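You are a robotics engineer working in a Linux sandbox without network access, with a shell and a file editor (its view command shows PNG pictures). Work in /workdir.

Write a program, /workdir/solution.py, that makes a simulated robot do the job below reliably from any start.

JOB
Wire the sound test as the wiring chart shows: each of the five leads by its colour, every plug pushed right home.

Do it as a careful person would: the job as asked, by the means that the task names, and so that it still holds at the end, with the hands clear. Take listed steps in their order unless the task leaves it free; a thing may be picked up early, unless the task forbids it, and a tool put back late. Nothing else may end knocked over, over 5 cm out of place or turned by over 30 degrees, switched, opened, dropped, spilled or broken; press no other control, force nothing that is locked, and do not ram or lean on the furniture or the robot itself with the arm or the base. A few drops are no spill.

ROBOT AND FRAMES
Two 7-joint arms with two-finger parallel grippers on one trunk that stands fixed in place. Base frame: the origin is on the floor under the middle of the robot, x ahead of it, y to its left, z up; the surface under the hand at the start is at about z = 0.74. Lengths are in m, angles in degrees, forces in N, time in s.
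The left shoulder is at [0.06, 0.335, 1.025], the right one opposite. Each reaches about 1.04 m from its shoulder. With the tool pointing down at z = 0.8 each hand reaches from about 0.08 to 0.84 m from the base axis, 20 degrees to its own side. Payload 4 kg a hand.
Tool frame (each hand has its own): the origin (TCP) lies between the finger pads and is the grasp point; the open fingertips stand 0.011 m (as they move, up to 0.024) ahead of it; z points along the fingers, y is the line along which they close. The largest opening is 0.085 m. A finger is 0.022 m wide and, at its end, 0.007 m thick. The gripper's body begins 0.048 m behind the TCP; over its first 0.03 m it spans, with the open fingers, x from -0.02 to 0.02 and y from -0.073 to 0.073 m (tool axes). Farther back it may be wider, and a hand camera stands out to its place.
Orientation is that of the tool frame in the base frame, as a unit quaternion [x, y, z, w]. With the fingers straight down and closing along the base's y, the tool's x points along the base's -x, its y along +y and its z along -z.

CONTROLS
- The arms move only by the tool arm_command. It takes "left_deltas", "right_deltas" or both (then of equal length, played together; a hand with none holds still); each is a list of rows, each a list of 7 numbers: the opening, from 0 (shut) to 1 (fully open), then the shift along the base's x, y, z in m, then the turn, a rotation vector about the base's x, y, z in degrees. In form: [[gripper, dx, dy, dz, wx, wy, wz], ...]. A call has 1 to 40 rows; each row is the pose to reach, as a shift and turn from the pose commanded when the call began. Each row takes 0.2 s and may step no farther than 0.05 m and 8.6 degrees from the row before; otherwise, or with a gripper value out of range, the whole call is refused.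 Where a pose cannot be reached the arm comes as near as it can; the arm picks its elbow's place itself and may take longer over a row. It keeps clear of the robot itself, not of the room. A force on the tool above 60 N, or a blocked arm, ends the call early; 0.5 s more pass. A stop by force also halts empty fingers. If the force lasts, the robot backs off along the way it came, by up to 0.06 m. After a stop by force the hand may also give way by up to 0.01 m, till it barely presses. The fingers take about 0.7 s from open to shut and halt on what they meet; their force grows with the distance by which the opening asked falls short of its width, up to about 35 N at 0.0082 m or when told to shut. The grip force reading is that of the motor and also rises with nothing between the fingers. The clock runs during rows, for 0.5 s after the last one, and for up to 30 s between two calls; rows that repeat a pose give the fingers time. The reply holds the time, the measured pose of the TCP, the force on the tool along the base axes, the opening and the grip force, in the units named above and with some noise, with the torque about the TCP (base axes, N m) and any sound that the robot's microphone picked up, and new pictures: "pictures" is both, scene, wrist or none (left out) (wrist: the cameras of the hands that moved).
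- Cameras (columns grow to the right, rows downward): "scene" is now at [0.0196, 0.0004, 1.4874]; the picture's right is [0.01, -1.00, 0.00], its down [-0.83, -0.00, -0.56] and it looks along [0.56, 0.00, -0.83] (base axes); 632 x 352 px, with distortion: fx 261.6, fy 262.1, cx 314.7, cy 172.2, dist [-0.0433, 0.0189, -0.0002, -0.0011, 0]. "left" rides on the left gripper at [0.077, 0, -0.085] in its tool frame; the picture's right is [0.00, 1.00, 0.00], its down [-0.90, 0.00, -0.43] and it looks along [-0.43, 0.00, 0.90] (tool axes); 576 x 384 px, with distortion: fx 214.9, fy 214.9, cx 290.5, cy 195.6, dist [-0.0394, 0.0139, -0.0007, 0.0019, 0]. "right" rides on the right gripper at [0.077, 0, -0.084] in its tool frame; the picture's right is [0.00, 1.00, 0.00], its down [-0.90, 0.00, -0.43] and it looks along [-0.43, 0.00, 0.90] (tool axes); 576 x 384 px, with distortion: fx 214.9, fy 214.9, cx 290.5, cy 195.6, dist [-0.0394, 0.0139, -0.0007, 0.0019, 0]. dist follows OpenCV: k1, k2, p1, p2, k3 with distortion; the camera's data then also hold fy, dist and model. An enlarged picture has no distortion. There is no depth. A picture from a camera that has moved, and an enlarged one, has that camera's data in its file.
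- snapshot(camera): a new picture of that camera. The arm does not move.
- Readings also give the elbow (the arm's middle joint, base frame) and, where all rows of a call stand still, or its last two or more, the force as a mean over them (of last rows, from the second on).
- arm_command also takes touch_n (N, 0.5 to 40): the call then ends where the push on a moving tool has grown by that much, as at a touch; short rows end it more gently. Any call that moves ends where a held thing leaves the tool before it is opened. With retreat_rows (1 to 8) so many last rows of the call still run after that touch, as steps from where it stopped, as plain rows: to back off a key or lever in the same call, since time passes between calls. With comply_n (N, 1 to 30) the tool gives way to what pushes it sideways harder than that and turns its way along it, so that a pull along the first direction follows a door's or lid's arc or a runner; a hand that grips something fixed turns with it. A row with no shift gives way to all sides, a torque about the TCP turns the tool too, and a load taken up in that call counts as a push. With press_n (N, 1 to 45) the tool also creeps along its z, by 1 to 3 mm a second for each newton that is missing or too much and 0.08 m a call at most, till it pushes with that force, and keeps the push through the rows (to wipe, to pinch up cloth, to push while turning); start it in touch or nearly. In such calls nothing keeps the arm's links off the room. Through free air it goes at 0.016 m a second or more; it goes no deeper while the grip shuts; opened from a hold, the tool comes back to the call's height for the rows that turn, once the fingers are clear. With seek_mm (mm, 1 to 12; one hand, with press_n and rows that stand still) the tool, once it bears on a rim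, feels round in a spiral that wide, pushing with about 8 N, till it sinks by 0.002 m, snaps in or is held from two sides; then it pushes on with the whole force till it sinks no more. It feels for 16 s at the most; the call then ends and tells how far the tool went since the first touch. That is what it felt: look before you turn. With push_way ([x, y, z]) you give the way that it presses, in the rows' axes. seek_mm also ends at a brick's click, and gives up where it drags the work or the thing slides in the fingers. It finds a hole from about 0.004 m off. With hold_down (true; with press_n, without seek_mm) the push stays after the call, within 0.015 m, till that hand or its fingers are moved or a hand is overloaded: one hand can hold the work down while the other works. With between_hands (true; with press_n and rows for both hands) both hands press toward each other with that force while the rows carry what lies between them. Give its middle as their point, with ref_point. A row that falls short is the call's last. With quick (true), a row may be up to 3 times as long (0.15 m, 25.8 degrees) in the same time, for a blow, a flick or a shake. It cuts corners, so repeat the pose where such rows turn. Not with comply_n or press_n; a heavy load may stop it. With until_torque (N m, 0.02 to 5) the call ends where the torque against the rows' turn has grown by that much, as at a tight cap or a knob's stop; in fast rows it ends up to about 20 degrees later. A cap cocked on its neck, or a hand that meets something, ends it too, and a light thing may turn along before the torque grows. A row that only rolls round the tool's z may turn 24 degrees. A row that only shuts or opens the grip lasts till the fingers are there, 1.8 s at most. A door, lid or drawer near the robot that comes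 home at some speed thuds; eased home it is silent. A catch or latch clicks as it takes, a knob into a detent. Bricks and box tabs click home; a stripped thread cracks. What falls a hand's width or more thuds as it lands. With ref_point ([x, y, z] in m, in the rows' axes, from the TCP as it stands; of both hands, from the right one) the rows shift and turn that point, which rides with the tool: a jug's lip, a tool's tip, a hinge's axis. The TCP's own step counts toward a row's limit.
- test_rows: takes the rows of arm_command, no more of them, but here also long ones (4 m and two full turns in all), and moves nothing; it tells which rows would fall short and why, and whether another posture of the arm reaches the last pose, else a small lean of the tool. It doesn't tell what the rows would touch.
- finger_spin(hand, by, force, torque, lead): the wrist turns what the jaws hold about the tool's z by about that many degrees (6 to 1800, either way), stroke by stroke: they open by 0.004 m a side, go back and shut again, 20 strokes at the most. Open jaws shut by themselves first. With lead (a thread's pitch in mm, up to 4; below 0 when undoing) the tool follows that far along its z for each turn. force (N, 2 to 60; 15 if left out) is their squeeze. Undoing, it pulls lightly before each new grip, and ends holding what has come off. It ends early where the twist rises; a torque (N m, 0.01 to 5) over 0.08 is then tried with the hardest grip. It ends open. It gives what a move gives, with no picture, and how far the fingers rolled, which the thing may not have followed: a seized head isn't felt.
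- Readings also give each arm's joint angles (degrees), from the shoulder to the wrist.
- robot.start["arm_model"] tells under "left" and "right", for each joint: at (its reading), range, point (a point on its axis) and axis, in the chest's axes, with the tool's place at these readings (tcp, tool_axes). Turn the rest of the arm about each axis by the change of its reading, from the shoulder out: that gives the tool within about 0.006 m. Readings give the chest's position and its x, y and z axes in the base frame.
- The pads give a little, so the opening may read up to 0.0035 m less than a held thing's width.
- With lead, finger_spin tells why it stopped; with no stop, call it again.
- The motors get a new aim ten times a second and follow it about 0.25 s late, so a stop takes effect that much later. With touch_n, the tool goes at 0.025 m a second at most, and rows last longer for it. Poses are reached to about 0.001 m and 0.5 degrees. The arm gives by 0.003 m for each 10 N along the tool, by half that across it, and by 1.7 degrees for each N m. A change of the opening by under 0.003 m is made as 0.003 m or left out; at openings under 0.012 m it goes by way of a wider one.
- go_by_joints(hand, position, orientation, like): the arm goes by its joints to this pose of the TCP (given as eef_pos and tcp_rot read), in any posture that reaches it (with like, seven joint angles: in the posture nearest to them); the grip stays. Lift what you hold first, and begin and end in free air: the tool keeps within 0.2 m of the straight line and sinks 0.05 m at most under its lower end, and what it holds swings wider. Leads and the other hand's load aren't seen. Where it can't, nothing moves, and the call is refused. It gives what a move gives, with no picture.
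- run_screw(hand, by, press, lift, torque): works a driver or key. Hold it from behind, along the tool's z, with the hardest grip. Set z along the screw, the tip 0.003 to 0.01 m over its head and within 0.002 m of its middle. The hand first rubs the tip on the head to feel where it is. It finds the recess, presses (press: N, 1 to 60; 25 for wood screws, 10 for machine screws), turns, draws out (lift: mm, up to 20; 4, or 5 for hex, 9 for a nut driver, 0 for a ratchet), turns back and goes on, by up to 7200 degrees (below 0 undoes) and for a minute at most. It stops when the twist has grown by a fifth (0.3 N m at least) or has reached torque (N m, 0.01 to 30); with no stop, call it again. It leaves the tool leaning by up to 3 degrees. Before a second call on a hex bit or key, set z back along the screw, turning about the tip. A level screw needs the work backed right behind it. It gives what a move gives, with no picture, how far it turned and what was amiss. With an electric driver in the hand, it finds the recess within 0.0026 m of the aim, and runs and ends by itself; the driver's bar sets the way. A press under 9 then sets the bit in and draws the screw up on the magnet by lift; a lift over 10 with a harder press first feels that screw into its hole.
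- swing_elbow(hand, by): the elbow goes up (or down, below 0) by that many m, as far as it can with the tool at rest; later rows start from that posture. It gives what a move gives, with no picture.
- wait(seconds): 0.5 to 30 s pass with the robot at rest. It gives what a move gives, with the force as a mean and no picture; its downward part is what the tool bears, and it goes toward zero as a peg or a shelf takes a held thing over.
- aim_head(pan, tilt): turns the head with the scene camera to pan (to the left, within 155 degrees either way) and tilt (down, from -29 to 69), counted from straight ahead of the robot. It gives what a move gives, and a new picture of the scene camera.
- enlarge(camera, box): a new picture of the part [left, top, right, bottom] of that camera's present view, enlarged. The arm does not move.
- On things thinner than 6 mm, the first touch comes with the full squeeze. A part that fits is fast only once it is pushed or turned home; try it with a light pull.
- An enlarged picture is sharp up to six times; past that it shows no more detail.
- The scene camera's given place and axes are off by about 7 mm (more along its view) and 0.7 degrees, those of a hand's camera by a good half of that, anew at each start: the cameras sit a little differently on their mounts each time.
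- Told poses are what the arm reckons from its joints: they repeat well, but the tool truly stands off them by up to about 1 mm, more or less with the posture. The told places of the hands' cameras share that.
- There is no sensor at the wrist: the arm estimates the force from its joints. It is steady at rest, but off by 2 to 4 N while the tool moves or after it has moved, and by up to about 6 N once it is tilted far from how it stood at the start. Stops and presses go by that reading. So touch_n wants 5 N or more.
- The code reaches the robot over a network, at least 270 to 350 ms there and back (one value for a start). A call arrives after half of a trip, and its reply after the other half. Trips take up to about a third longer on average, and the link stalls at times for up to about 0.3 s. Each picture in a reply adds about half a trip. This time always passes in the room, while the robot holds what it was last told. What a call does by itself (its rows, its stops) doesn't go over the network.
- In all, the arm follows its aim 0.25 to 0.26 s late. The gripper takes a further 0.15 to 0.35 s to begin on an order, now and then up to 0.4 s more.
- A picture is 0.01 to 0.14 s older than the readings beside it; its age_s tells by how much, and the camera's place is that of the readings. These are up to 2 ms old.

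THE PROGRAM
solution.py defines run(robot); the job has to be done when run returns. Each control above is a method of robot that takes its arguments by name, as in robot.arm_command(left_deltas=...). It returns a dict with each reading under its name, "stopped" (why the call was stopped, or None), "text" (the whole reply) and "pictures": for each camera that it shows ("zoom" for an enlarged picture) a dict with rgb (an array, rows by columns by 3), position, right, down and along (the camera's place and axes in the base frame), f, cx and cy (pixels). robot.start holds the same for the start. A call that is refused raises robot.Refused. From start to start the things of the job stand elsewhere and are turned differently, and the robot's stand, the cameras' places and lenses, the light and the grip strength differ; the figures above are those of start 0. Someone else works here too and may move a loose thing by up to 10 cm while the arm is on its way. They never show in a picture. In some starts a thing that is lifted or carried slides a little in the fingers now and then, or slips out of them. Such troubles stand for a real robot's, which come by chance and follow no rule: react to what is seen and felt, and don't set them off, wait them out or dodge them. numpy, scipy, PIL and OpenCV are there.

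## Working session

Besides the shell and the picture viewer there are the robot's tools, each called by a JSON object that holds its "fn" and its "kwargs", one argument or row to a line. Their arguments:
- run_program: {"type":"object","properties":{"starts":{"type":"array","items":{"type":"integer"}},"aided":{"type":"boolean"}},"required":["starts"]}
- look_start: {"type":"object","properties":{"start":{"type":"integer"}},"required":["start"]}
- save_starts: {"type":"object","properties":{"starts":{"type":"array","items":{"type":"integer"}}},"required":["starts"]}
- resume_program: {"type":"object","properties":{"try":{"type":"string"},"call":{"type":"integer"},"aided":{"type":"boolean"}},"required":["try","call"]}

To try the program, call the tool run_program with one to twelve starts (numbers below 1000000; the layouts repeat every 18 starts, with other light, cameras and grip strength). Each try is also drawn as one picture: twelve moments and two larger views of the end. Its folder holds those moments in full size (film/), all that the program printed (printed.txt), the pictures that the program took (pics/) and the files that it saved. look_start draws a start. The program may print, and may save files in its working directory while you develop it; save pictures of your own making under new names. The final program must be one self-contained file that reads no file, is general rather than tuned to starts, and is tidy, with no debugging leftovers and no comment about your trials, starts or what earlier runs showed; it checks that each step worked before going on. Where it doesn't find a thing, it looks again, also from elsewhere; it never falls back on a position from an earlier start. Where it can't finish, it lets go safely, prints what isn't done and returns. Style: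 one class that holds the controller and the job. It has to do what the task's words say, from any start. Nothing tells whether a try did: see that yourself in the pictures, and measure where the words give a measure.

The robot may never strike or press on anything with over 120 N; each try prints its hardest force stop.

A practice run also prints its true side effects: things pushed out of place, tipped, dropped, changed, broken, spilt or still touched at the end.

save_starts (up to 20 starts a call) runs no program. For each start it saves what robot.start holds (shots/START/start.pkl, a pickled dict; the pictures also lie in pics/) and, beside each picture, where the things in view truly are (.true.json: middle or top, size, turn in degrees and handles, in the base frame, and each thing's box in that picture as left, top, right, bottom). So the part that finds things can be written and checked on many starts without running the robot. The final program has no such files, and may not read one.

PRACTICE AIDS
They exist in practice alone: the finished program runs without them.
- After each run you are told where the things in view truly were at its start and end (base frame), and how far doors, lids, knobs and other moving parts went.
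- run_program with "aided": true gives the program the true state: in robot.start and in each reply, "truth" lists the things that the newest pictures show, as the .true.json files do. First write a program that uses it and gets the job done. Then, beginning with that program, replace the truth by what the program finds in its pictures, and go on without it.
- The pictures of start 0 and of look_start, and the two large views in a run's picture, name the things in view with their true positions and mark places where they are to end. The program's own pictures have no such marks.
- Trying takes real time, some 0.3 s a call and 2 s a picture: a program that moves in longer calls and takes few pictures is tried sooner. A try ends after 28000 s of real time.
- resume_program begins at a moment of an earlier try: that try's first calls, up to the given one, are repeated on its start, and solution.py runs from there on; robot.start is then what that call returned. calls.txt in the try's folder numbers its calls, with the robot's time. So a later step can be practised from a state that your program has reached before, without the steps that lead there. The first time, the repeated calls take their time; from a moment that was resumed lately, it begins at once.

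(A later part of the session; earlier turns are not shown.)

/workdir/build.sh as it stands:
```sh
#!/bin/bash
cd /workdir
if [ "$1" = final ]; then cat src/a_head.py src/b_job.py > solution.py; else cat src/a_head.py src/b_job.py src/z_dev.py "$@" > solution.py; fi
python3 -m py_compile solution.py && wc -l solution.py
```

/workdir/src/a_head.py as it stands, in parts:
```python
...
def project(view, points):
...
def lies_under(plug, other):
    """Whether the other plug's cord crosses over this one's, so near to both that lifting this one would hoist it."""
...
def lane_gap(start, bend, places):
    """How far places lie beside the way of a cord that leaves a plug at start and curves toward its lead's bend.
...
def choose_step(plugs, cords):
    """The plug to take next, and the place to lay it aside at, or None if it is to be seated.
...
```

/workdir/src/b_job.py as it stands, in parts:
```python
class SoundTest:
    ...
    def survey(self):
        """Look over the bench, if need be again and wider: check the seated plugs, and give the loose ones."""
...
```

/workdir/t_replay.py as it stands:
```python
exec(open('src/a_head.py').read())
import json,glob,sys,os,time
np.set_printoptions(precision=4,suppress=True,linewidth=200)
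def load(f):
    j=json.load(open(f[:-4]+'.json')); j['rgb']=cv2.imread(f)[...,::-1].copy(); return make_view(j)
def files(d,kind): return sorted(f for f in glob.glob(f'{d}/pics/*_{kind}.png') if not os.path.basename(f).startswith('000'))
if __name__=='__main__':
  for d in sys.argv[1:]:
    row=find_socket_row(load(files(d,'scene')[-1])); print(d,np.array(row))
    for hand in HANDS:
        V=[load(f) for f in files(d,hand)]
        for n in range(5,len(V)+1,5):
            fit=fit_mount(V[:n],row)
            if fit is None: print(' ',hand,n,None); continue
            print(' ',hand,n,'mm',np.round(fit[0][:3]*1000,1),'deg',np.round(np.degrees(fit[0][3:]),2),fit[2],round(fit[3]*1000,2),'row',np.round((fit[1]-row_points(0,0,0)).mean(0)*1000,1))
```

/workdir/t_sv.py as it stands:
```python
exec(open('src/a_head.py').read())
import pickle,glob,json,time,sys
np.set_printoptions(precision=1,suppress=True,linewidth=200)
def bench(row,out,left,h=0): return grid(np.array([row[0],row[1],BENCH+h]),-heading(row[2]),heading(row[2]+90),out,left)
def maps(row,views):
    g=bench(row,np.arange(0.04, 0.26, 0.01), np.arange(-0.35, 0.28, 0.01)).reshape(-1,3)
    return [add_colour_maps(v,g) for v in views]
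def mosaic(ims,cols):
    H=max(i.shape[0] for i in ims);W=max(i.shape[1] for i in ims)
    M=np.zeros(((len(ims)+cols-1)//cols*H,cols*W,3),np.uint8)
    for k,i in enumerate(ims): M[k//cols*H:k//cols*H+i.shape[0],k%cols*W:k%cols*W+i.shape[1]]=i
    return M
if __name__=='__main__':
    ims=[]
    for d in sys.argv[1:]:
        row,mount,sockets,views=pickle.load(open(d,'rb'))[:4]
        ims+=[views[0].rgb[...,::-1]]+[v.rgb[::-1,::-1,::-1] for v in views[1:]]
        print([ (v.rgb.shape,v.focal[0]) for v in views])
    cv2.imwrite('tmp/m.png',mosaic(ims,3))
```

```bash
cd /workdir && sed -i 's/s.replace("    best, found =","    M=np.zeros(len(ys))\\n    best, found =")/s.replace("    best, found = least","    M=np.zeros(len(ys))\\n    best, found = least")/' t_rows4.py && export OMP_NUM_THREADS=1 OPENBLAS_NUM_THREADS=1 && (python3 t_rows4.py runs/014_start* runs/019_start{36,37,39,40,42,53} runs/024_start10[0-5] > tmp/rows1.txt 2>&1 & python3 t_rows4.py runs/022_start* runs/023_start{5[4-9],6?} runs/024_start1{0[6-9],1?} > tmp/rows2.txt 2>&1; wait); cat tmp/rows1.txt tmp/rows2.txt
```

```text
 23 H 0.66/0.35    0 | 0.36/0.24 n27 6   1  -2 | 0.33/0.23 n26 6  -6  -5 | err    5  -2 fit 10 0.05   1   0   8 19s
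 24 H 0.59/0.31    0 | 0.36/0.25 n28 6   3  -4 | 0.38/0.27 n27 6  -2   0 | err   -2  -4 fit 10 0.03   1   0   4 19s
 25 H 0.61/0.31    0 | 0.30/0.18 n24 6  -5  -1 | 0.37/0.25 n23 5   0  -5 | err  -12 -11 fit 10 0.08   6   0   4 19s
 26 H 0.63/0.32  -30 | 0.37/0.24 n27 6   2   0 | 0.35/0.24 n27 6   3   1 | err   19  -5 fit 10 0.02   0   1   8 20s
 27 H 0.66/0.33   15 | 0.39/0.27 n30 6   0  -4 | 0.38/0.25 n33 7  -6  -3 | err    2  16 fit 10 0.16  -8   0  -9 20s
 28 H 0.57/0.28   15 | 0.43/0.29 n28 6   0   0 | 0.40/0.26 n31 7  -2  -3 | err   10   8 fit 10 0.03  -2   0  -5 19s
 29 H 0.62/0.31   15 | 0.34/0.22 n27 6  -2  -3 | 0.42/0.27 n27 6   1  -1 | err  -11  -1 fit 10 0.03   1   0  -8 19s
 30 H 0.53/0.25    0 | 0.36/0.21 n26 6  -4   0 | 0.45/0.31 n27 6   1  -3 | err   -7  10 fit 10 0.06  -5   0   3 20s
 31 H 0.65/0.33    0 | 0.36/0.24 n26 6   1   3 | 0.37/0.26 n26 5   1  -2 | err    2  -6 fit 10 0.08   5   0   1 20s
 32 H 0.66/0.34    0 | 0.40/0.26 n27 5   2  -2 | 0.41/0.31 n29 7  -2   3 | err   22  -4 fit 10 0.04   2   0   7 18s
 33 H 0.66/0.34    0 | 0.39/0.23 n28 6  -2   3 | 0.39/0.27 n28 6  -1  -5 | err    4   5 fit 10 0.05  -4  -1   8 19s
 34 H 0.47/0.22    0 | 0.36/0.24 n27 6  -1  -3 | 0.42/0.29 n30 7  -1   1 | err    1   3 fit 10 0.03   0   0  -8 19s
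 36 H 0.67/0.35  -15 | 0.35/0.22 n27 6   4  -3 | 0.38/0.27 n24 6  -2  -2 | err    2   0 fit 10 0.03   2   0   4 19s
 37 H 0.49/0.24    0 | 0.39/0.23 n28 6  -5   0 | 0.44/0.30 n31 7   2  -1 | err    6   8 fit 10 0.10  -6  -1   9 18s
 39 H 0.56/0.28  -15 | 0.35/0.22 n26 6   4   0 | 0.36/0.25 n26 6   3  -1 | err   -3  -6 fit 10 0.03   2   0   3 19s
 40 H 0.67/0.33    0 | 0.40/0.23 n26 6  -4  -2 | 0.42/0.28 n30 6   3  -2 | err   -1   9 fit 10 0.10  -7   0  -6 19s
 42 H 0.42/0.19   15 | 0.36/0.25 n27 6   2  -2 | 0.43/0.30 n29 6   0   4 | err   -8   0 fit 10 0.03  -2  -1  -5 18s
 53 H 0.56/0.28   15 | 0.35/0.22 n27 6   0  -7 | 0.45/0.31 n30 7   1  -4 | err    7   3 fit 10 0.06  -6  -1  -5 20s
100 H 0.62/0.31    0 | 0.35/0.19 n29 6  -4  -2 | 0.36/0.25 n25 6   2  -6 | err  -10   2 fit 10 0.03  -2   0  -6 18s
101 H 0.58/0.29    0 | 0.38/0.27 n27 6   2   5 | 0.40/0.25 n31 7   5  -2 | err    6  24 fit 10 0.13  -8   0   7 19s
102 H 0.60/0.30  -15 | 0.39/0.26 n30 6   1  -3 | 0.44/0.29 n29 6  -4  -2 | err   16   8 fit 10 0.04  -3   0   4 22s
103 H 0.53/0.26  -15 | 0.38/0.25 n29 6  -1   3 | 0.43/0.28 n29 6   1  -1 | err   14  10 fit 10 0.05  -3   0   7 20s
104 H 0.40/0.18    0 | 0.36/0.23 n27 6  -2   4 | 0.43/0.28 n28 6  -1   3 | err    0   2 fit 10 0.02   0   0  -5 21s
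105 H 0.63/0.32    0 | 0.38/0.23 n27 6  -3  -2 | 0.40/0.26 n28 6  -3  -6 | err    1   4 fit 10 0.03   1  -1   0 21s
 38 H 0.57/0.29   15 | 0.40/0.25 n28 6  -2   3 | 0.40/0.28 n27 6  -4  -1 | err    2   3 fit 10 0.03  -2   0   0 19s
 41 H 0.56/0.27    0 | 0.33/0.22 n26 6  -4  -4 | 0.42/0.28 n28 6  -2   0 | err    4  -1 fit 10 0.05   3   0   5 19s
 43 H 0.58/0.29    0 | 0.36/0.23 n26 5   2   2 | 0.43/0.28 n28 6   1  -3 | err    9  -3 fit 10 0.03   2   0  -3 19s
 44 H 0.67/0.35   15 | 0.40/0.25 n29 6  -3   3 | 0.42/0.27 n27 6  -6   1 | err   -2   5 fit 10 0.02   1   0  -2 20s
 45 H 0.65/0.34    0 | 0.44/0.29 n28 6   4  -4 | 0.43/0.30 n30 7   2  -3 | err   22   2 fit 10 0.03   2   0   5 20s
 46 H 0.67/0.34    0 | 0.29/0.18 n25 6  -3   7 | 0.33/0.25 n25 5  -3   1 | err   -1  -4 fit 10 0.03   1   0  -1 19s
 47 H 0.69/0.36    0 | 0.37/0.22 n26 6  -1  -5 | 0.43/0.27 n29 6  -2   6 | err   -6  12 fit 10 0.08  -6   0   5 21s
 48 H 0.56/0.27    0 | 0.34/0.19 n26 6  -4   2 | 0.41/0.27 n26 6  -3   0 | err    6  -1 fit 10 0.02   0   0  -6 21s
 49 H 0.59/0.29    0 | 0.41/0.25 n30 6   6  -2 | 0.44/0.28 n32 7   4  -1 | err    6  10 fit 10 0.06  -4  -1  -8 19s
 50 H 0.67/0.35    0 | 0.33/0.23 n27 6   3  -3 | 0.43/0.29 n29 7   0  -3 | err   11   1 fit 10 0.03   0   0   0 19s
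 51 H 0.67/0.35    0 | 0.43/0.29 n30 6   0   3 | 0.40/0.26 n29 6  -5  -2 | err   12   5 fit 10 0.02  -1  -1   7 19s
 52 H 0.63/0.32    0 | 0.38/0.23 n26 6  -2  -3 | 0.34/0.27 n26 5   0   0 | err    5 -10 fit 10 0.09   6   0   9 18s
 54 H 0.65/0.33    0 | 0.34/0.23 n29 6   5   0 | 0.44/0.27 n29 6   3  -3 | err    5   1 fit 10 0.03  -2   0  -6 18s
 55 H 0.67/0.34    0 | 0.35/0.24 n27 6   1   1 | 0.35/0.25 n26 6   0  -5 | err   -7  -1 fit 10 0.03  -3   0  -3 18s
 56 H 0.66/0.34    0 | 0.35/0.23 n25 6   0  -4 | 0.39/0.27 n27 6  -5  -2 | err    5   2 fit 10 0.02   0  -1  -5 18s
 57 H 0.43/0.21  -15 | 0.37/0.21 n25 6   3  -3 | 0.44/0.29 n28 6   3  -2 | err    1   7 fit 10 0.05  -4  -1  -4 19s
 58 H 0.60/0.30    0 | 0.36/0.25 n26 6   4   1 | 0.38/0.26 n25 5   3   1 | err    0  -8 fit 10 0.05   3   0   7 19s
 59 H 0.66/0.34  -15 | 0.34/0.23 n27 6  -3   2 | 0.36/0.27 n26 5   0   0 | err    8  -5 fit 10 0.03   2   0   0 19s
 60 H 0.68/0.35    0 | 0.36/0.23 n28 6   4  -5 | 0.44/0.27 n27 6  -2  -2 | err   -2   8 fit 10 0.04  -4   0   8 18s
 61 H 0.67/0.34   15 | 0.33/0.21 n25 5  -1   4 | 0.34/0.24 n24 5  -2   5 | err  -10  -9 fit 10 0.06   4  -1  -4 19s
 62 H 0.52/0.25    0 | 0.40/0.28 n26 5  -3   3 | 0.37/0.28 n26 6   1  -4 | err   19 -14 fit 10 0.10   6   0  -2 22s
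106 H 0.67/0.34    0 | 0.37/0.24 n27 6   0  -5 | 0.39/0.27 n26 6  -3  -1 | err   -1   0 fit 10 0.04   2  -1  -8 21s
107 H 0.66/0.35    0 | 0.38/0.23 n28 6  -1   0 | 0.37/0.27 n27 6  -3  -4 | err    0   4 fit 10 0.02  -1   0   4 19s
108 H 0.58/0.29  -15 | 0.36/0.23 n28 6   1  -5 | 0.41/0.29 n28 6   2  -5 | err   -4   8 fit 10 0.06  -5   0   0 21s
109 H 0.47/0.23  -15 | 0.35/0.24 n28 6   4   2 | 0.33/0.25 n26 6  -4  -3 | err    4   0 fit 10 0.02   1   0   7 16s
110 H 0.56/0.28    0 | 0.41/0.26 n29 6   0  -2 | 0.41/0.27 n28 6  -3  -2 | err    7   8 fit 10 0.02  -1   0   2 17s
111 H 0.49/0.24    0 | 0.43/0.27 n30 6   0   1 | 0.44/0.28 n33 7   3   3 | err   17  14 fit 10 0.07  -5   1   9 19s
```

```bash
cd /workdir && ./build.sh final
```

```text
1277 solution.py
```

{"fn": "run_program", "kwargs": {
  "starts": [101,112,113,114,115,116,117,118,119,120,121,122],
  "aided": false
}}

```text
start 101: the program ran to its end; ended at 671 s after 310 calls; force stops 0; side effects: none; picture: runs/025_start101/film.png
truly, at the start (base frame, m): red lead middle [0.461, 0.224, 0.744]; red plug middle [0.588, 0.209, 0.747], turned -110.0 degrees; red plug middle [0.568, 0.158, 0.747], turned -106.0 degrees; black lead middle [0.438, 0.23, 0.744]; black plug middle [0.523, 0.32, 0.747], turned -61.0 degrees; black plug middle [0.559, 0.278, 0.747], turned -56.0 degrees; yellow lead middle [0.473, -0.019, 0.745]; yellow plug middle [0.601, -0.035, 0.747], turned -106.0 degrees; yellow plug middle [0.575, -0.083, 0.747], turned -105.0 degrees; blue lead middle [0.481, 0.036, 0.743]; blue plug middle [0.589, 0.099, 0.747], turned -72.0 degrees; blue plug middle [0.606, 0.048, 0.747], turned -75.0 degrees; green lead middle [0.461, -0.17, 0.743]; green plug middle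 [0.587, -0.168, 0.747], turned -101.0 degrees; green plug middle [0.576, -0.221, 0.747], turned -101.0 degrees; pressure peg middle [0.488, -0.4, 0.769], turned -90.0 degrees
truly, at the end (base frame, m): red lead middle [0.544, 0.232, 0.76]; red plug middle [0.66, 0.32, 0.78], turned -90.0 degrees; red plug middle [0.66, 0.145, 0.78], turned -90.0 degrees; black lead middle [0.54, 0.217, 0.759]; black plug middle [0.66, 0.27, 0.78], turned -90.0 degrees; black plug middle [0.66, 0.195, 0.78], turned -90.0 degrees; yellow lead middle [0.551, -0.017, 0.762]; yellow plug middle [0.659, 0.095, 0.78], turned -90.0 degrees; yellow plug middle [0.659, -0.127, 0.78], turned -90.0 degrees; blue lead middle [0.54, 0.024, 0.759]; blue plug middle [0.659, 0.045, 0.78], turned -90.0 degrees; blue plug middle [0.659, -0.027, 0.78], turned -90.0 degrees; green lead middle [0.541, -0.141, 0.76]; green plug middle [0.659, -0.077, 0.78], turned -90.0 degrees; green plug middle [0.659, -0.21, 0.78], turned -90.0 degrees; pressure peg middle [0.534, -0.4, 0.769], turned -90.0 degrees

start 112: the program ran to its end; ended at 600 s after 284 calls; force stops 0; side effects: none; picture: runs/025_start112/film.png
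truly, at the start (base frame, m): red lead middle [0.387, 0.145, 0.743]; red plug middle [0.512, 0.167, 0.747], turned -92.0 degrees; red plug middle [0.51, 0.113, 0.747], turned -92.0 degrees; black lead middle [0.37, 0.259, 0.743]; black plug middle [0.493, 0.289, 0.747], turned -89.0 degrees; black plug middle [0.494, 0.235, 0.747], turned -89.0 degrees; yellow lead middle [0.361, -0.072, 0.743]; yellow plug middle [0.486, -0.081, 0.747], turned -107.0 degrees; yellow plug middle [0.471, -0.133, 0.747], turned -107.0 degrees; blue lead middle [0.369, 0.067, 0.743]; blue plug middle [0.494, 0.053, 0.747], turned -109.0 degrees; blue plug middle [0.477, 0.002, 0.747], turned -109.0 degrees; green lead middle [0.383, -0.299, 0.743]; green plug middle [0.502, -0.258, 0.747], turned -84.0 degrees; green plug middle [0.508, -0.312, 0.747], turned -84.0 degrees; pressure peg middle [0.434, -0.45, 0.769], turned -90.0 degrees
truly, at the end (base frame, m): red lead middle [0.444, 0.181, 0.759]; red plug middle [0.56, 0.27, 0.78], turned -90.0 degrees; red plug middle [0.56, 0.095, 0.78], turned -90.0 degrees; black lead middle [0.438, 0.179, 0.76]; black plug middle [0.56, 0.22, 0.78], turned -90.0 degrees; black plug middle [0.56, 0.145, 0.78], turned -90.0 degrees; yellow lead middle [0.45, -0.066, 0.761]; yellow plug middle [0.559, 0.045, 0.78], turned -90.0 degrees; yellow plug middle [0.559, -0.177, 0.78], turned -91.0 degrees; blue lead middle [0.44, -0.025, 0.758]; blue plug middle [0.559, -0.005, 0.78], turned -90.0 degrees; blue plug middle [0.559, -0.077, 0.78], turned -90.0 degrees; green lead middle [0.441, -0.191, 0.76]; green plug middle [0.559, -0.127, 0.78], turned -90.0 degrees; green plug middle [0.559, -0.26, 0.78], turned -90.0 degrees; pressure peg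 middle [0.434, -0.45, 0.769], turned -90.0 degrees

start 113: the program ran to its end; ended at 913 s after 459 calls; force stops 0; side effects: none; picture: runs/025_start113/film.png
truly, at the start (base frame, m): red lead middle [0.431, 0.211, 0.744]; red plug middle [0.553, 0.192, 0.747], turned -109.0 degrees; red plug middle [0.54, 0.142, 0.747], turned -109.0 degrees; black lead middle [0.442, 0.298, 0.744]; black plug middle [0.561, 0.351, 0.747], turned -76.0 degrees; black plug middle [0.564, 0.298, 0.747], turned -80.0 degrees; yellow lead middle [0.435, -0.123, 0.745]; yellow plug middle [0.536, -0.048, 0.747], turned -62.0 degrees; yellow plug middle [0.558, -0.098, 0.747], turned -68.0 degrees; blue lead middle [0.419, 0.052, 0.743]; blue plug middle [0.544, 0.049, 0.747], turned -104.0 degrees; blue plug middle [0.532, -0.004, 0.747], turned -104.0 degrees; green lead middle [0.387, -0.15, 0.744]; green plug middle [0.508, -0.184, 0.747], turned -111.0 degrees; green plug middle [0.483, -0.228, 0.747], turned -121.0 degrees; pressure peg middle [0.438, -0.4, 0.769], turned -90.0 degrees
truly, at the end (base frame, m): red lead middle [0.501, 0.213, 0.759]; red plug middle [0.61, 0.32, 0.78], turned -90.0 degrees; red plug middle [0.61, 0.145, 0.78], turned -90.0 degrees; black lead middle [0.511, 0.189, 0.762]; black plug middle [0.61, 0.27, 0.78], turned -90.0 degrees; black plug middle [0.61, 0.195, 0.78], turned -90.0 degrees; yellow lead middle [0.5, -0.017, 0.762]; yellow plug middle [0.609, 0.095, 0.78], turned -90.0 degrees; yellow plug middle [0.609, -0.127, 0.78], turned -90.0 degrees; blue lead middle [0.489, 0.019, 0.758]; blue plug middle [0.609, 0.045, 0.78], turned -90.0 degrees; blue plug middle [0.609, -0.027, 0.78], turned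 -90.0 degrees; green lead middle [0.491, -0.14, 0.76]; green plug middle [0.609, -0.077, 0.78], turned -90.0 degrees; green plug middle [0.609, -0.21, 0.78], turned -90.0 degrees; pressure peg middle [0.484, -0.4, 0.769], turned -90.0 degrees

start 114: the program ran to its end; ended at 526 s after 245 calls; force stops 0; side effects: none; picture: runs/025_start114/film.png
truly, at the start (base frame, m): red lead middle [0.394, 0.065, 0.743]; red plug middle [0.515, 0.103, 0.747], turned -85.0 degrees; red plug middle [0.52, 0.049, 0.747], turned -85.0 degrees; black lead middle [0.356, 0.268, 0.743]; black plug middle [0.483, 0.263, 0.747], turned -104.0 degrees; black plug middle [0.469, 0.211, 0.747], turned -105.0 degrees; yellow lead middle [0.351, -0.082, 0.744]; yellow plug middle [0.475, -0.109, 0.747], turned -114.0 degrees; yellow plug middle [0.45, -0.157, 0.747], turned -115.0 degrees; blue lead middle [0.375, -0.029, 0.744]; blue plug middle [0.493, 0.012, 0.747], turned -83.0 degrees; blue plug middle [0.501, -0.041, 0.747], turned -86.0 degrees; green lead middle [0.363, -0.238, 0.743]; green plug middle [0.488, -0.229, 0.747], turned -98.0 degrees; green plug middle [0.48, -0.282, 0.747], turned -98.0 degrees; pressure peg middle [0.48, -0.45, 0.769], turned -90.0 degrees
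truly, at the end (base frame, m): red lead middle [0.445, 0.184, 0.76]; red plug middle [0.56, 0.27, 0.78], turned -90.0 degrees; red plug middle [0.56, 0.095, 0.78], turned -90.0 degrees; black lead middle [0.438, 0.181, 0.761]; black plug middle [0.56, 0.22, 0.78], turned -90.0 degrees; black plug middle [0.56, 0.145, 0.78], turned -90.0 degrees; yellow lead middle [0.451, -0.067, 0.76]; yellow plug middle [0.559, 0.045, 0.78], turned -90.0 degrees; yellow plug middle [0.559, -0.177, 0.78], turned -90.0 degrees; blue lead middle [0.439, -0.03, 0.759]; blue plug middle [0.559, -0.005, 0.78], turned -90.0 degrees; blue plug middle [0.559, -0.077, 0.78], turned -90.0 degrees; green lead middle [0.441, -0.19, 0.76]; green plug middle [0.559, -0.127, 0.78], turned -90.0 degrees; green plug middle [0.559, -0.26, 0.78], turned -90.0 degrees; pressure peg middle [0.434, -0.45, 0.769], turned -90.0 degrees

start 115: the program ran to its end; ended at 595 s after 284 calls; force stops 0; side effects: none; picture: runs/025_start115/film.png
truly, at the start (base frame, m): red lead middle [0.398, 0.107, 0.743]; red plug middle [0.523, 0.127, 0.747], turned -92.0 degrees; red plug middle [0.52, 0.073, 0.747], turned -93.0 degrees; black lead middle [0.375, 0.32, 0.743]; black plug middle [0.501, 0.312, 0.747], turned -106.0 degrees; black plug middle [0.486, 0.26, 0.747], turned -106.0 degrees; yellow lead middle [0.351, -0.159, 0.744]; yellow plug middle [0.464, -0.095, 0.747], turned -69.0 degrees; yellow plug middle [0.471, -0.146, 0.747], turned -69.0 degrees; blue lead middle [0.376, 0.045, 0.744]; blue plug middle [0.5, 0.035, 0.747], turned -105.0 degrees; blue plug middle [0.487, -0.018, 0.747], turned -106.0 degrees; green lead middle [0.397, -0.217, 0.743];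 green plug middle [0.521, -0.202, 0.747], turned -92.0 degrees; green plug middle [0.517, -0.256, 0.747], turned -96.0 degrees; pressure peg middle [0.48, -0.45, 0.769], turned -90.0 degrees
truly, at the end (base frame, m): red lead middle [0.444, 0.182, 0.761]; red plug middle [0.56, 0.27, 0.78], turned -90.0 degrees; red plug middle [0.56, 0.095, 0.78], turned -90.0 degrees; black lead middle [0.439, 0.188, 0.76]; black plug middle [0.56, 0.22, 0.78], turned -90.0 degrees; black plug middle [0.56, 0.145, 0.78], turned -90.0 degrees; yellow lead middle [0.45, -0.066, 0.762]; yellow plug middle [0.559, 0.045, 0.78], turned -90.0 degrees; yellow plug middle [0.559, -0.177, 0.78], turned -90.0 degrees; blue lead middle [0.439, -0.032, 0.758]; blue plug middle [0.559, -0.005, 0.78], turned -90.0 degrees; blue plug middle [0.559, -0.077, 0.78], turned -90.0 degrees; green lead middle [0.441, -0.196, 0.76]; green plug middle [0.559, -0.127, 0.78], turned -90.0 degrees; green plug middle [0.559, -0.26, 0.78], turned -90.0 degrees; pressure peg middle [0.434, -0.45, 0.769], turned -90.0 degrees

start 116: the program ran to its end; ended at 617 s after 285 calls; force stops 0; side effects: none; picture: runs/025_start116/film.png
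truly, at the start (base frame, m): red lead middle [0.448, 0.161, 0.743]; red plug middle [0.573, 0.182, 0.747], turned -92.0 degrees; red plug middle [0.571, 0.128, 0.747], turned -92.0 degrees; black lead middle [0.406, 0.237, 0.743]; black plug middle [0.525, 0.278, 0.747], turned -83.0 degrees; black plug middle [0.531, 0.225, 0.747], turned -83.0 degrees; yellow lead middle [0.383, -0.072, 0.744]; yellow plug middle [0.507, -0.058, 0.747], turned -93.0 degrees; yellow plug middle [0.502, -0.111, 0.747], turned -96.0 degrees; blue lead middle [0.386, -0.018, 0.743]; blue plug middle [0.49, 0.051, 0.747], turned -65.0 degrees; blue plug middle [0.509, 0.005, 0.747], turned -77.0 degrees; green lead middle [0.423, -0.276, 0.743]; green plug middle [0.518, -0.194, 0.747], turned -62.0 degrees; green plug middle [0.544, -0.242, 0.747], turned -62.0 degrees; pressure peg middle [0.484, -0.45, 0.769], turned -90.0 degrees
truly, at the end (base frame, m): red lead middle [0.494, 0.181, 0.76]; red plug middle [0.61, 0.27, 0.78], turned -90.0 degrees; red plug middle [0.61, 0.095, 0.78], turned -90.0 degrees; black lead middle [0.489, 0.185, 0.759]; black plug middle [0.61, 0.22, 0.78], turned -90.0 degrees; black plug middle [0.61, 0.145, 0.78], turned -90.0 degrees; yellow lead middle [0.503, -0.055, 0.759]; yellow plug middle [0.609, 0.045, 0.78], turned -90.0 degrees; yellow plug middle [0.609, -0.177, 0.78], turned -90.0 degrees; blue lead middle [0.49, -0.03, 0.758]; blue plug middle [0.609, -0.005, 0.78], turned -90.0 degrees; blue plug middle [0.609, -0.077, 0.78], turned -90.0 degrees; green lead middle [0.491, -0.193, 0.76]; green plug middle [0.609, -0.127, 0.78], turned -90.0 degrees; green plug middle [0.609, -0.26, 0.78], turned -90.0 degrees; pressure peg middle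 [0.484, -0.45, 0.769], turned -90.0 degrees

start 117: the program ran to its end; ended at 627 s after 299 calls; force stops 0; side effects: none; picture: runs/025_start117/film.png
truly, at the start (base frame, m): red lead middle [0.443, 0.122, 0.743]; red plug middle [0.562, 0.164, 0.747], turned -83.0 degrees; red plug middle [0.569, 0.111, 0.747], turned -83.0 degrees; black lead middle [0.393, 0.287, 0.743]; black plug middle [0.518, 0.269, 0.747], turned -110.0 degrees; black plug middle [0.5, 0.218, 0.747], turned -110.0 degrees; yellow lead middle [0.426, -0.109, 0.744]; yellow plug middle [0.551, -0.095, 0.747], turned -96.0 degrees; yellow plug middle [0.545, -0.149, 0.747], turned -96.0 degrees; blue lead middle [0.412, -0.036, 0.743]; blue plug middle [0.528, 0.014, 0.747], turned -79.0 degrees; blue plug middle [0.538, -0.039, 0.747], turned -79.0 degrees; green lead middle [0.321, -0.139, 0.742]; green plug middle [0.445, -0.117, 0.747], turned -94.0 degrees; green plug middle [0.442, -0.171, 0.747], turned -93.0 degrees; pressure peg middle [0.53, -0.45, 0.769], turned -90.0 degrees
truly, at the end (base frame, m): red lead middle [0.494, 0.183, 0.761]; red plug middle [0.61, 0.27, 0.78], turned -90.0 degrees; red plug middle [0.61, 0.095, 0.78], turned -90.0 degrees; black lead middle [0.494, 0.188, 0.761]; black plug middle [0.61, 0.145, 0.78], turned -90.0 degrees; black plug middle [0.61, 0.22, 0.78], turned -90.0 degrees; yellow lead middle [0.5, -0.066, 0.762]; yellow plug middle [0.609, 0.045, 0.78], turned -90.0 degrees; yellow plug middle [0.609, -0.177, 0.78], turned -90.0 degrees; blue lead middle [0.489, -0.031, 0.759]; blue plug middle [0.609, -0.005, 0.78], turned -90.0 degrees; blue plug middle [0.609, -0.077, 0.78], turned -90.0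 degrees; green lead middle [0.491, -0.196, 0.76]; green plug middle [0.609, -0.127, 0.78], turned -90.0 degrees; green plug middle [0.609, -0.26, 0.78], turned -90.0 degrees; pressure peg middle [0.484, -0.45, 0.769], turned -90.0 degrees

start 118: the program ran to its end; ended at 562 s after 271 calls; force stops 0; side effects: none; picture: runs/025_start118/film.png
truly, at the start (base frame, m): red lead middle [0.442, 0.064, 0.743]; red plug middle [0.565, 0.094, 0.747], turned -88.0 degrees; red plug middle [0.566, 0.04, 0.747], turned -88.0 degrees; black lead middle [0.411, 0.232, 0.743]; black plug middle [0.526, 0.18, 0.747], turned -126.0 degrees; black plug middle [0.494, 0.137, 0.747], turned -127.0 degrees; yellow lead middle [0.458, -0.163, 0.743]; yellow plug middle [0.58, -0.136, 0.747], turned -90.0 degrees; yellow plug middle [0.581, -0.19, 0.747], turned -90.0 degrees; blue lead middle [0.479, -0.019, 0.743]; blue plug middle [0.602, -0.043, 0.747], turned -113.0 degrees; blue plug middle [0.581, -0.093, 0.747], turned -113.0 degrees; green lead middle [0.459, -0.258, 0.743]; green plug middle [0.58, -0.226, 0.747], turned -88.0 degrees; green plug middle [0.582, -0.28, 0.747], turned -88.0 degrees; pressure peg middle [0.488, -0.5, 0.769], turned -90.0 degrees
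truly, at the end (base frame, m): red lead middle [0.544, 0.132, 0.762]; red plug middle [0.66, 0.22, 0.78], turned -90.0 degrees; red plug middle [0.66, 0.045, 0.78], turned -90.0 degrees; black lead middle [0.54, 0.149, 0.759]; black plug middle [0.66, 0.17, 0.78], turned -90.0 degrees; black plug middle [0.66, 0.095, 0.78], turned -90.0 degrees; yellow lead middle [0.55, -0.116, 0.762]; yellow plug middle [0.659, -0.005, 0.78], turned -90.0 degrees; yellow plug middle [0.659, -0.227, 0.78], turned -90.0 degrees; blue lead middle [0.539, -0.082, 0.759]; blue plug middle [0.659, -0.055, 0.78], turned -90.0 degrees; blue plug middle [0.659, -0.127, 0.78], turned -90.0 degrees; green lead middle [0.541, -0.245, 0.76]; green plug middle [0.659, -0.177, 0.78], turned -90.0 degrees; green plug middle [0.659, -0.31, 0.78], turned -90.0 degrees; pressure peg middle [0.534, -0.5, 0.769], turned -90.0 degrees

start 119: the program ran to its end; ended at 620 s after 303 calls; force stops 0; side effects: none; picture: runs/025_start119/film.png
truly, at the start (base frame, m): red lead middle [0.461, 0.225, 0.744]; red plug middle [0.588, 0.21, 0.747], turned -110.0 degrees; red plug middle [0.568, 0.158, 0.747], turned -106.0 degrees; black lead middle [0.438, 0.231, 0.744]; black plug middle [0.523, 0.32, 0.747], turned -61.0 degrees; black plug middle [0.559, 0.278, 0.747], turned -56.0 degrees; yellow lead middle [0.473, -0.019, 0.745]; yellow plug middle [0.601, -0.035, 0.747], turned -106.0 degrees; yellow plug middle [0.575, -0.083, 0.747], turned -105.0 degrees; blue lead middle [0.481, 0.036, 0.743]; blue plug middle [0.589, 0.099, 0.747], turned -71.0 degrees; blue plug middle [0.606, 0.048, 0.747], turned -75.0 degrees; green lead middle [0.461, -0.17, 0.743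]; green plug middle [0.587, -0.168, 0.747], turned -101.0 degrees; green plug middle [0.576, -0.221, 0.747], turned -101.0 degrees; pressure peg middle [0.488, -0.4, 0.769], turned -90.0 degrees
truly, at the end (base frame, m): red lead middle [0.544, 0.232, 0.76]; red plug middle [0.66, 0.32, 0.78], turned -90.0 degrees; red plug middle [0.66, 0.145, 0.78], turned -90.0 degrees; black lead middle [0.54, 0.216, 0.759]; black plug middle [0.66, 0.27, 0.78], turned -90.0 degrees; black plug middle [0.66, 0.195, 0.78], turned -90.0 degrees; yellow lead middle [0.551, -0.017, 0.761]; yellow plug middle [0.659, 0.095, 0.78], turned -90.0 degrees; yellow plug middle [0.659, -0.127, 0.78], turned -90.0 degrees; blue lead middle [0.54, 0.024, 0.758]; blue plug middle [0.659, 0.045, 0.78], turned -90.0 degrees; blue plug middle [0.659, -0.027, 0.78], turned -90.0 degrees; green lead middle [0.541, -0.141, 0.76]; green plug middle [0.659, -0.077, 0.78], turned -90.0 degrees; green plug middle [0.659, -0.21, 0.78], turned -90.0 degrees; pressure peg middle [0.534, -0.4, 0.769], turned -90.0 degrees

start 120: the program ran to its end; ended at 642 s after 312 calls; force stops 0; side effects: none; picture: runs/025_start120/film.png
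truly, at the start (base frame, m): red lead middle [0.34, 0.117, 0.743]; red plug middle [0.459, 0.161, 0.747], turned -82.0 degrees; red plug middle [0.466, 0.107, 0.747], turned -82.0 degrees; black lead middle [0.351, 0.256, 0.743]; black plug middle [0.466, 0.309, 0.747], turned -78.0 degrees; black plug middle [0.478, 0.256, 0.747], turned -78.0 degrees; yellow lead middle [0.385, -0.076, 0.743]; yellow plug middle [0.51, -0.063, 0.747], turned -96.0 degrees; yellow plug middle [0.504, -0.116, 0.747], turned -96.0 degrees; blue lead middle [0.378, 0.031, 0.743]; blue plug middle [0.499, 0.065, 0.747], turned -87.0 degrees; blue plug middle [0.502, 0.011, 0.747], turned -87.0 degrees; green lead middle [0.361, -0.216, 0.743]; green plug middle [0.485, -0.2, 0.747], turned -95.0 degrees; green plug middle [0.48, -0.254, 0.747], turned -95.0 degrees; wiring chart middle [0.836, 0.018, 0.879], turned -89.0 degrees
truly, at the end (base frame, m): red lead middle [0.444, 0.18, 0.759]; red plug middle [0.56, 0.27, 0.78], turned -90.0 degrees; red plug middle [0.56, 0.095, 0.78], turned -90.0 degrees; black lead middle [0.438, 0.178, 0.76]; black plug middle [0.56, 0.22, 0.78], turned -90.0 degrees; black plug middle [0.56, 0.145, 0.78], turned -90.0 degrees; yellow lead middle [0.451, -0.066, 0.76]; yellow plug middle [0.559, 0.045, 0.78], turned -90.0 degrees; yellow plug middle [0.559, -0.177, 0.78], turned -90.0 degrees; blue lead middle [0.439, -0.04, 0.759]; blue plug middle [0.559, -0.005, 0.78], turned -90.0 degrees; blue plug middle [0.559, -0.077, 0.78], turned -90.0 degrees; green lead middle [0.441, -0.194, 0.76]; green plug middle [0.559, -0.127, 0.78], turned -90.0 degrees; green plug middle [0.559, -0.26, 0.78], turned -90.0 degrees; pressure peg middle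 [0.434, -0.45, 0.769], turned -90.0 degrees

start 121: the program ran to its end; ended at 597 s after 284 calls; force stops 0; side effects: none; picture: runs/025_start121/film.png
truly, at the start (base frame, m): red lead middle [0.367, 0.146, 0.743]; red plug middle [0.489, 0.182, 0.747], turned -86.0 degrees; red plug middle [0.493, 0.128, 0.747], turned -86.0 degrees; black lead middle [0.366, 0.293, 0.743]; black plug middle [0.492, 0.281, 0.747], turned -108.0 degrees; black plug middle [0.475, 0.229, 0.747], turned -108.0 degrees; yellow lead middle [0.359, -0.101, 0.743]; yellow plug middle [0.485, -0.094, 0.747], turned -100.0 degrees; yellow plug middle [0.476, -0.148, 0.747], turned -100.0 degrees; blue lead middle [0.327, 0.041, 0.743]; blue plug middle [0.452, 0.044, 0.747], turned -101.0 degrees; blue plug middle [0.442, -0.009, 0.747], turned -101.0 degrees; green lead middle [0.397, -0.189, 0.743]; green plug middle [0.521, -0.212, 0.747], turned -113.0 degrees; green plug middle [0.5, -0.261, 0.747], turned -113.0 degrees; pressure peg middle [0.434, -0.45, 0.769], turned -90.0 degrees
truly, at the end (base frame, m): red lead middle [0.444, 0.182, 0.76]; red plug middle [0.56, 0.27, 0.78], turned -90.0 degrees; red plug middle [0.56, 0.095, 0.78], turned -90.0 degrees; black lead middle [0.439, 0.192, 0.759]; black plug middle [0.56, 0.22, 0.78], turned -90.0 degrees; black plug middle [0.56, 0.145, 0.78], turned -90.0 degrees; yellow lead middle [0.451, -0.066, 0.762]; yellow plug middle [0.559, 0.045, 0.78], turned -90.0 degrees; yellow plug middle [0.559, -0.177, 0.78], turned -90.0 degrees; blue lead middle [0.44, -0.026, 0.759]; blue plug middle [0.559, -0.005, 0.78], turned -90.0 degrees; blue plug middle [0.559, -0.077, 0.78], turned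 -90.0 degrees; green lead middle [0.441, -0.191, 0.76]; green plug middle [0.559, -0.127, 0.78], turned -90.0 degrees; green plug middle [0.559, -0.26, 0.78], turned -90.0 degrees; pressure peg middle [0.434, -0.45, 0.769], turned -90.0 degrees

start 122: the program ran to its end; ended at 546 s after 258 calls; force stops 0; side effects: none; picture: runs/025_start122/film.png
truly, at the start (base frame, m): red lead middle [0.374, 0.139, 0.743]; red plug middle [0.501, 0.132, 0.747], turned -105.0 degrees; red plug middle [0.486, 0.08, 0.747], turned -105.0 degrees; black lead middle [0.343, 0.226, 0.743]; black plug middle [0.454, 0.287, 0.747], turned -73.0 degrees; black plug middle [0.469, 0.235, 0.747], turned -74.0 degrees; yellow lead middle [0.349, -0.103, 0.743]; yellow plug middle [0.473, -0.116, 0.747], turned -108.0 degrees; yellow plug middle [0.456, -0.167, 0.747], turned -108.0 degrees; blue lead middle [0.352, -0.018, 0.743]; blue plug middle [0.473, 0.017, 0.747], turned -86.0 degrees; blue plug middle [0.477, -0.037, 0.747], turned -86.0 degrees; green lead middle [0.4, -0.272, 0.743]; green plug middle [0.523, -0.244, 0.747], turned -90.0 degrees; green plug middle [0.523, -0.298, 0.747], turned -90.0 degrees
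truly, at the end (base frame, m): red lead middle [0.444, 0.182, 0.762]; red plug middle [0.56, 0.27, 0.78], turned -90.0 degrees; red plug middle [0.56, 0.095, 0.78], turned -90.0 degrees; black lead middle [0.44, 0.198, 0.759]; black plug middle [0.56, 0.22, 0.78], turned -90.0 degrees; black plug middle [0.56, 0.145, 0.78], turned -90.0 degrees; yellow lead middle [0.45, -0.066, 0.762]; yellow plug middle [0.559, 0.045, 0.78], turned -90.0 degrees; yellow plug middle [0.559, -0.177, 0.78], turned -90.0 degrees; blue lead middle [0.439, -0.049, 0.758]; blue plug middle [0.559, -0.005, 0.78], turned -90.0 degrees; blue plug middle [0.559, -0.077, 0.78], turned -90.0 degrees; green lead middle [0.441, -0.19, 0.76]; green plug middle [0.559, -0.127, 0.78], turned -90.0 degrees; green plug middle [0.559, -0.26, 0.78], turned -90.0 degrees; pressure peg middle [0.434, -0.45, 0.769], turned -90.0 degrees
```

View /workdir/runs/025_start113/film.png

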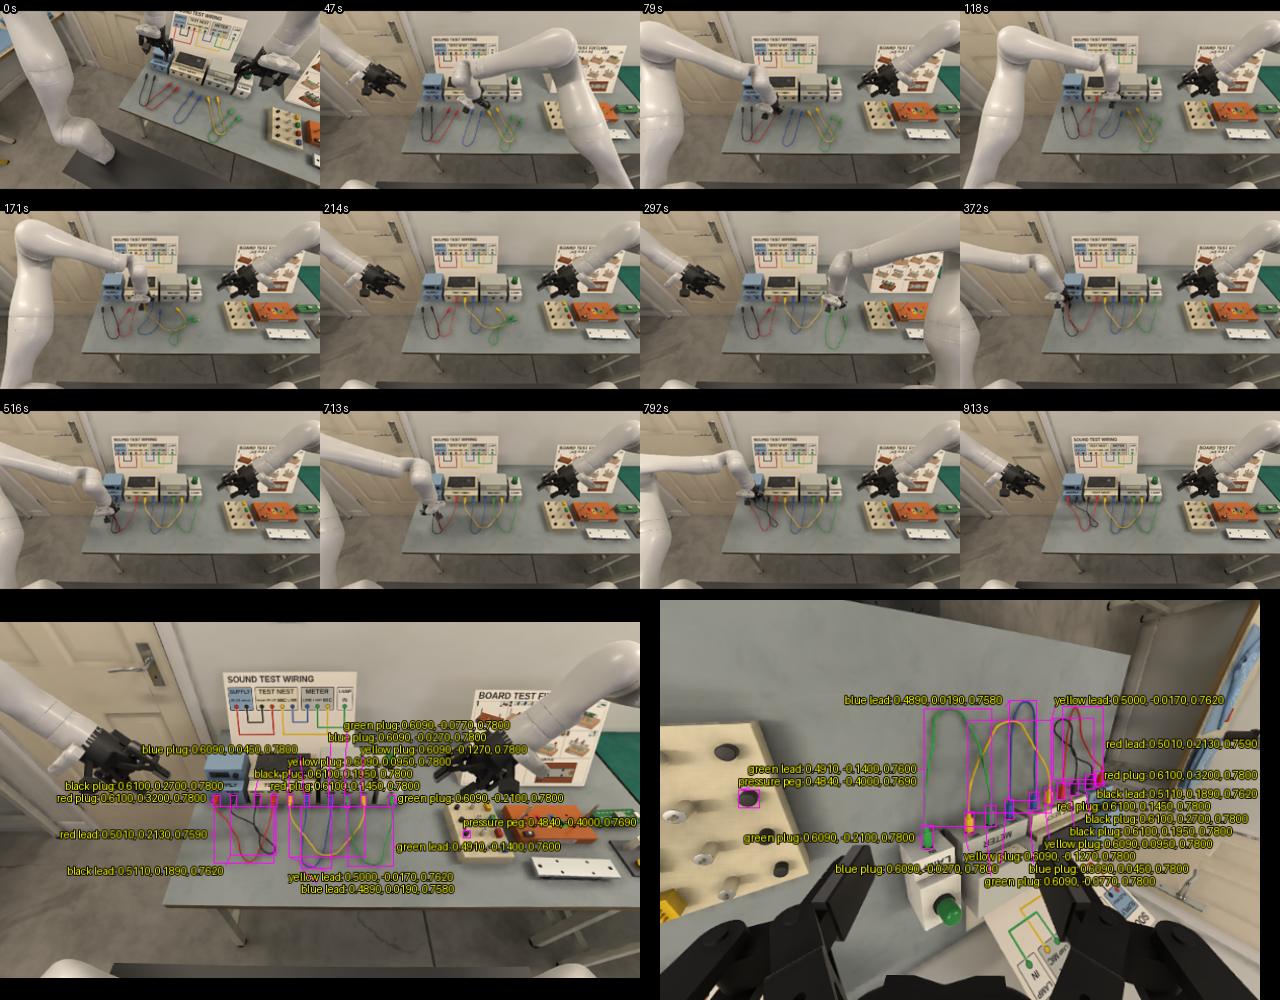

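```bash
cd /workdir && cp solution.py tmp/solution_025.py && cp src/a_head.py tmp/a_head_v7.py && cp src/b_job.py tmp/b_job_v7.py; sed -n 100,106p runs/025_start113/calls.txt; grep -c thud runs/025_start*/calls.txt | head -3; ls runs/025_start113
```

```text
100 231.8 s arm_command
101 233.8 s arm_command
102 237.2 s arm_command
103 237.5 s enlarge
104 238.0 s enlarge
105 238.5 s enlarge
106 243.9 s arm_command
runs/025_start101/calls.txt:0
runs/025_start112/calls.txt:0
runs/025_start113/calls.txt:0
calls.txt
film
film.png
pics
printed.txt
solution.py
```

```bash
cd /workdir && grep -A1 "loose:" runs/023_start59/log.txt | grep -v '^--' | sed -n 19,30p | cut -c1-220; python3 - <<'EOF'
exec(open('t_sv.py').read().split("if __name__")[0])
ims=[]
for k in (1,11,12,13):
    row,mount,sockets,views=pickle.load(open(f'runs/023_start59/survey{k}.pkl','rb'))[:4]
    for v,flip in zip(views[:2],(1,-1)):
        uv=project(v,bench(row,[-.01,.27],[0.05,.36]).reshape(-1,3)); lo=np.clip(uv.min(0),0,None).astype(int); hi=uv.max(0).astype(int)
        ims.append(cv2.resize(v.rgb[lo[1]:hi[1],lo[0]:hi[0]][::flip,::flip,::-1],(400,400),interpolation=cv2.INTER_CUBIC))
cv2.imwrite('tmp/m.png',np.vstack([np.hstack(ims[0::2]),np.hstack(ims[1::2])]))
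EOF
```

```text
  loose: red0(67,114,-24 0.89) black1(62,274,16 0.91) black2(57,218,28 0.88) green9(120,-331,-36 0.81)
STEP 10 green 9 seat None
  loose: red0(67,114,-24 0.89) black1(62,274,16 0.92) black2(57,218,28 0.88)
STEP 11 red 0 seat None
  loose: black1(62,274,16 0.89) black2(36,237,12 0.87 COVERED HEMMED)
STEP 12 black 1 seat None
  loose: black2(32,235,16 0.76 COVERED HEMMED)
STEP 13 black 2 seat None
  loose: black2(23,235,32 0.79 COVERED HEMMED)
STEP 14 black 2 seat None
  loose: black2(24,235,32 0.79 COVERED HEMMED)
STEP 15 black 2 seat None
```

View /workdir/tmp/m.png

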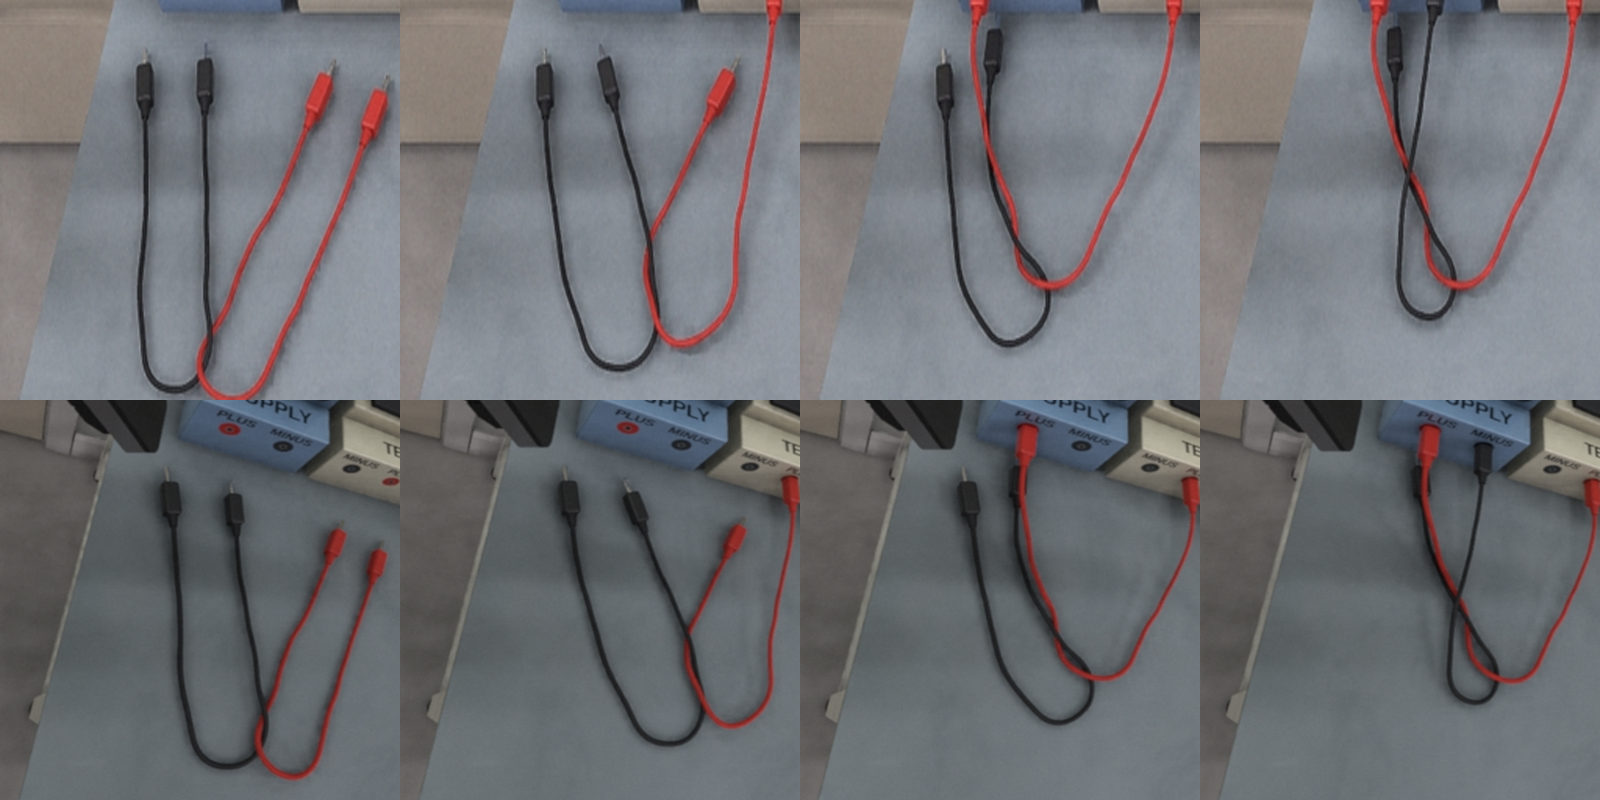

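```bash
cd /workdir && cat t_job.py
```

```text
exec(open('t_sv.py').read().split("if __name__")[0]); exec(open('src/b_job.py').read())
log=print
def gtext(g): return ' '.join(f'{k}={v if v is None or k in ("seats", "yaw") else round(float(v) * 1000, 1)}' for k, v in vars(g).items() if k not in ('place', 'tow', 'merit')) + ('' if g.tow is None else f' TOW {np.round(g.tow * 1000)}')
def load(f):
    S=pickle.load(open(f,'rb')); j=SoundTest.__new__(SoundTest); j.row,j.mount,j.sockets=S[:3]; j.pushed_home=set(S[4]); j.chart=S[5]
    j.moves,j.failures=[0]*10,[0]*10; j.tried={c:[] for c in COLOURS}; V=maps(j.row,S[3]); j.overlook=lambda *a:V; j.views=V
    return j
def section(j,p,name):
    im=np.zeros((560,330,3),np.uint8)
    for pts,col in ((p.cords,(0,200,255)),(p.solids,(255,120,120))):
        L=(pts-p.middle)@turn('z',p.yaw)*1000
        for (x,y,z) in sorted(L.tolist(),key=lambda t:t[2]):
            if abs(y)<41 and abs(x)<42:
                cv2.circle(im,(int(165-y*4),int(170-x*4)),2,(np.array(col,float)*min(1,.5+z/60)).tolist(),-1)
                if abs(x+z*.18+2)<13: cv2.circle(im,(int(165-y*4),int(530-z*4)),2,col,-1)
    cv2.rectangle(im,(165-26,170-60),(165+26,170+60),(255,255,255)); cv2.rectangle(im,(165-26,530-26),(165+26,530+26),(255,255,255))
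    cv2.putText(im,name,(4,14),0,.45,(255,255,255)); return im
if __name__=='__main__':
    ims=[]
    for a in sys.argv[1:]:
        f,*s=a.split(':'); j=load(f); t0=time.time(); P=j.survey()
        if P: q,spot=choose_step(P,j.cords); print(f[5:],len(P),len(j.wired),'->',q.colour,q.socket,spot,'%.1fs'%(time.time()-t0))
        for p in P:
            if str(p.socket) in s or p.grasp.entry is not None or not p.grasp.seats:
                ims.append(section(j,p,f[5:].replace('survey','').replace('.pkl','')+f' {p.colour}{p.socket}')); print('   ',p.colour,p.socket,'%.2f'%p.likeness,p.places[1]*1000,p.yaw,'shift %.0f'%((p.grasp.place-p.middle)@heading(p.yaw)*1000),gtext(p.grasp),is_pinned(p))
    if ims: cv2.imwrite('tmp/m.png',mosaic(ims,5))
```

```bash
cd /workdir && sed -i "s/'%.2f'%p.likeness,//" t_job.py && cat > t_plan.py <<'EOF'
exec(open('t_job.py').read().split("if __name__")[0])
import gc
for f in sys.argv[1:]:
    j=load(f); P=j.survey(); q,spot=choose_step(P,j.cords)
    print(f[5:],'->',q.colour,q.socket,spot,' under:',[f'{p.colour}{p.socket}<{o.colour}{o.socket}' for p in P for o in P if lies_under(p,o)])
    print('    covers:',[f'{p.colour}{p.socket}>{o.colour}{o.socket} {g*1000:.0f}' for p in P for o in P if o is not p and (g:=min(lane_gap(s,b,o.places).min() for s,b in p.lanes))<.03])
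    del j,P,q; gc.collect()
EOF
python3 t_plan.py runs/023_start59/survey{1,2,11}.pkl runs/023_start41/survey{12,13,14,17,18}.pkl runs/022_start41/survey10.pkl runs/014_start23/survey11.pkl
```

```text
Traceback (most recent call last):
  File "/workdir/t_plan.py", line 1, in <module>
    exec(open('t_job.py').read().split("if __name__")[0])
    ~~~~^^^^^^^^^^^^^^^^^^^^^^^^^^^^^^^^^^^^^^^^^^^^^^^^^
  File "<string>", line 1
    exec(open('t_sv.py').read().split("
                                      ^
SyntaxError: unterminated string literal (detected at line 1)
```

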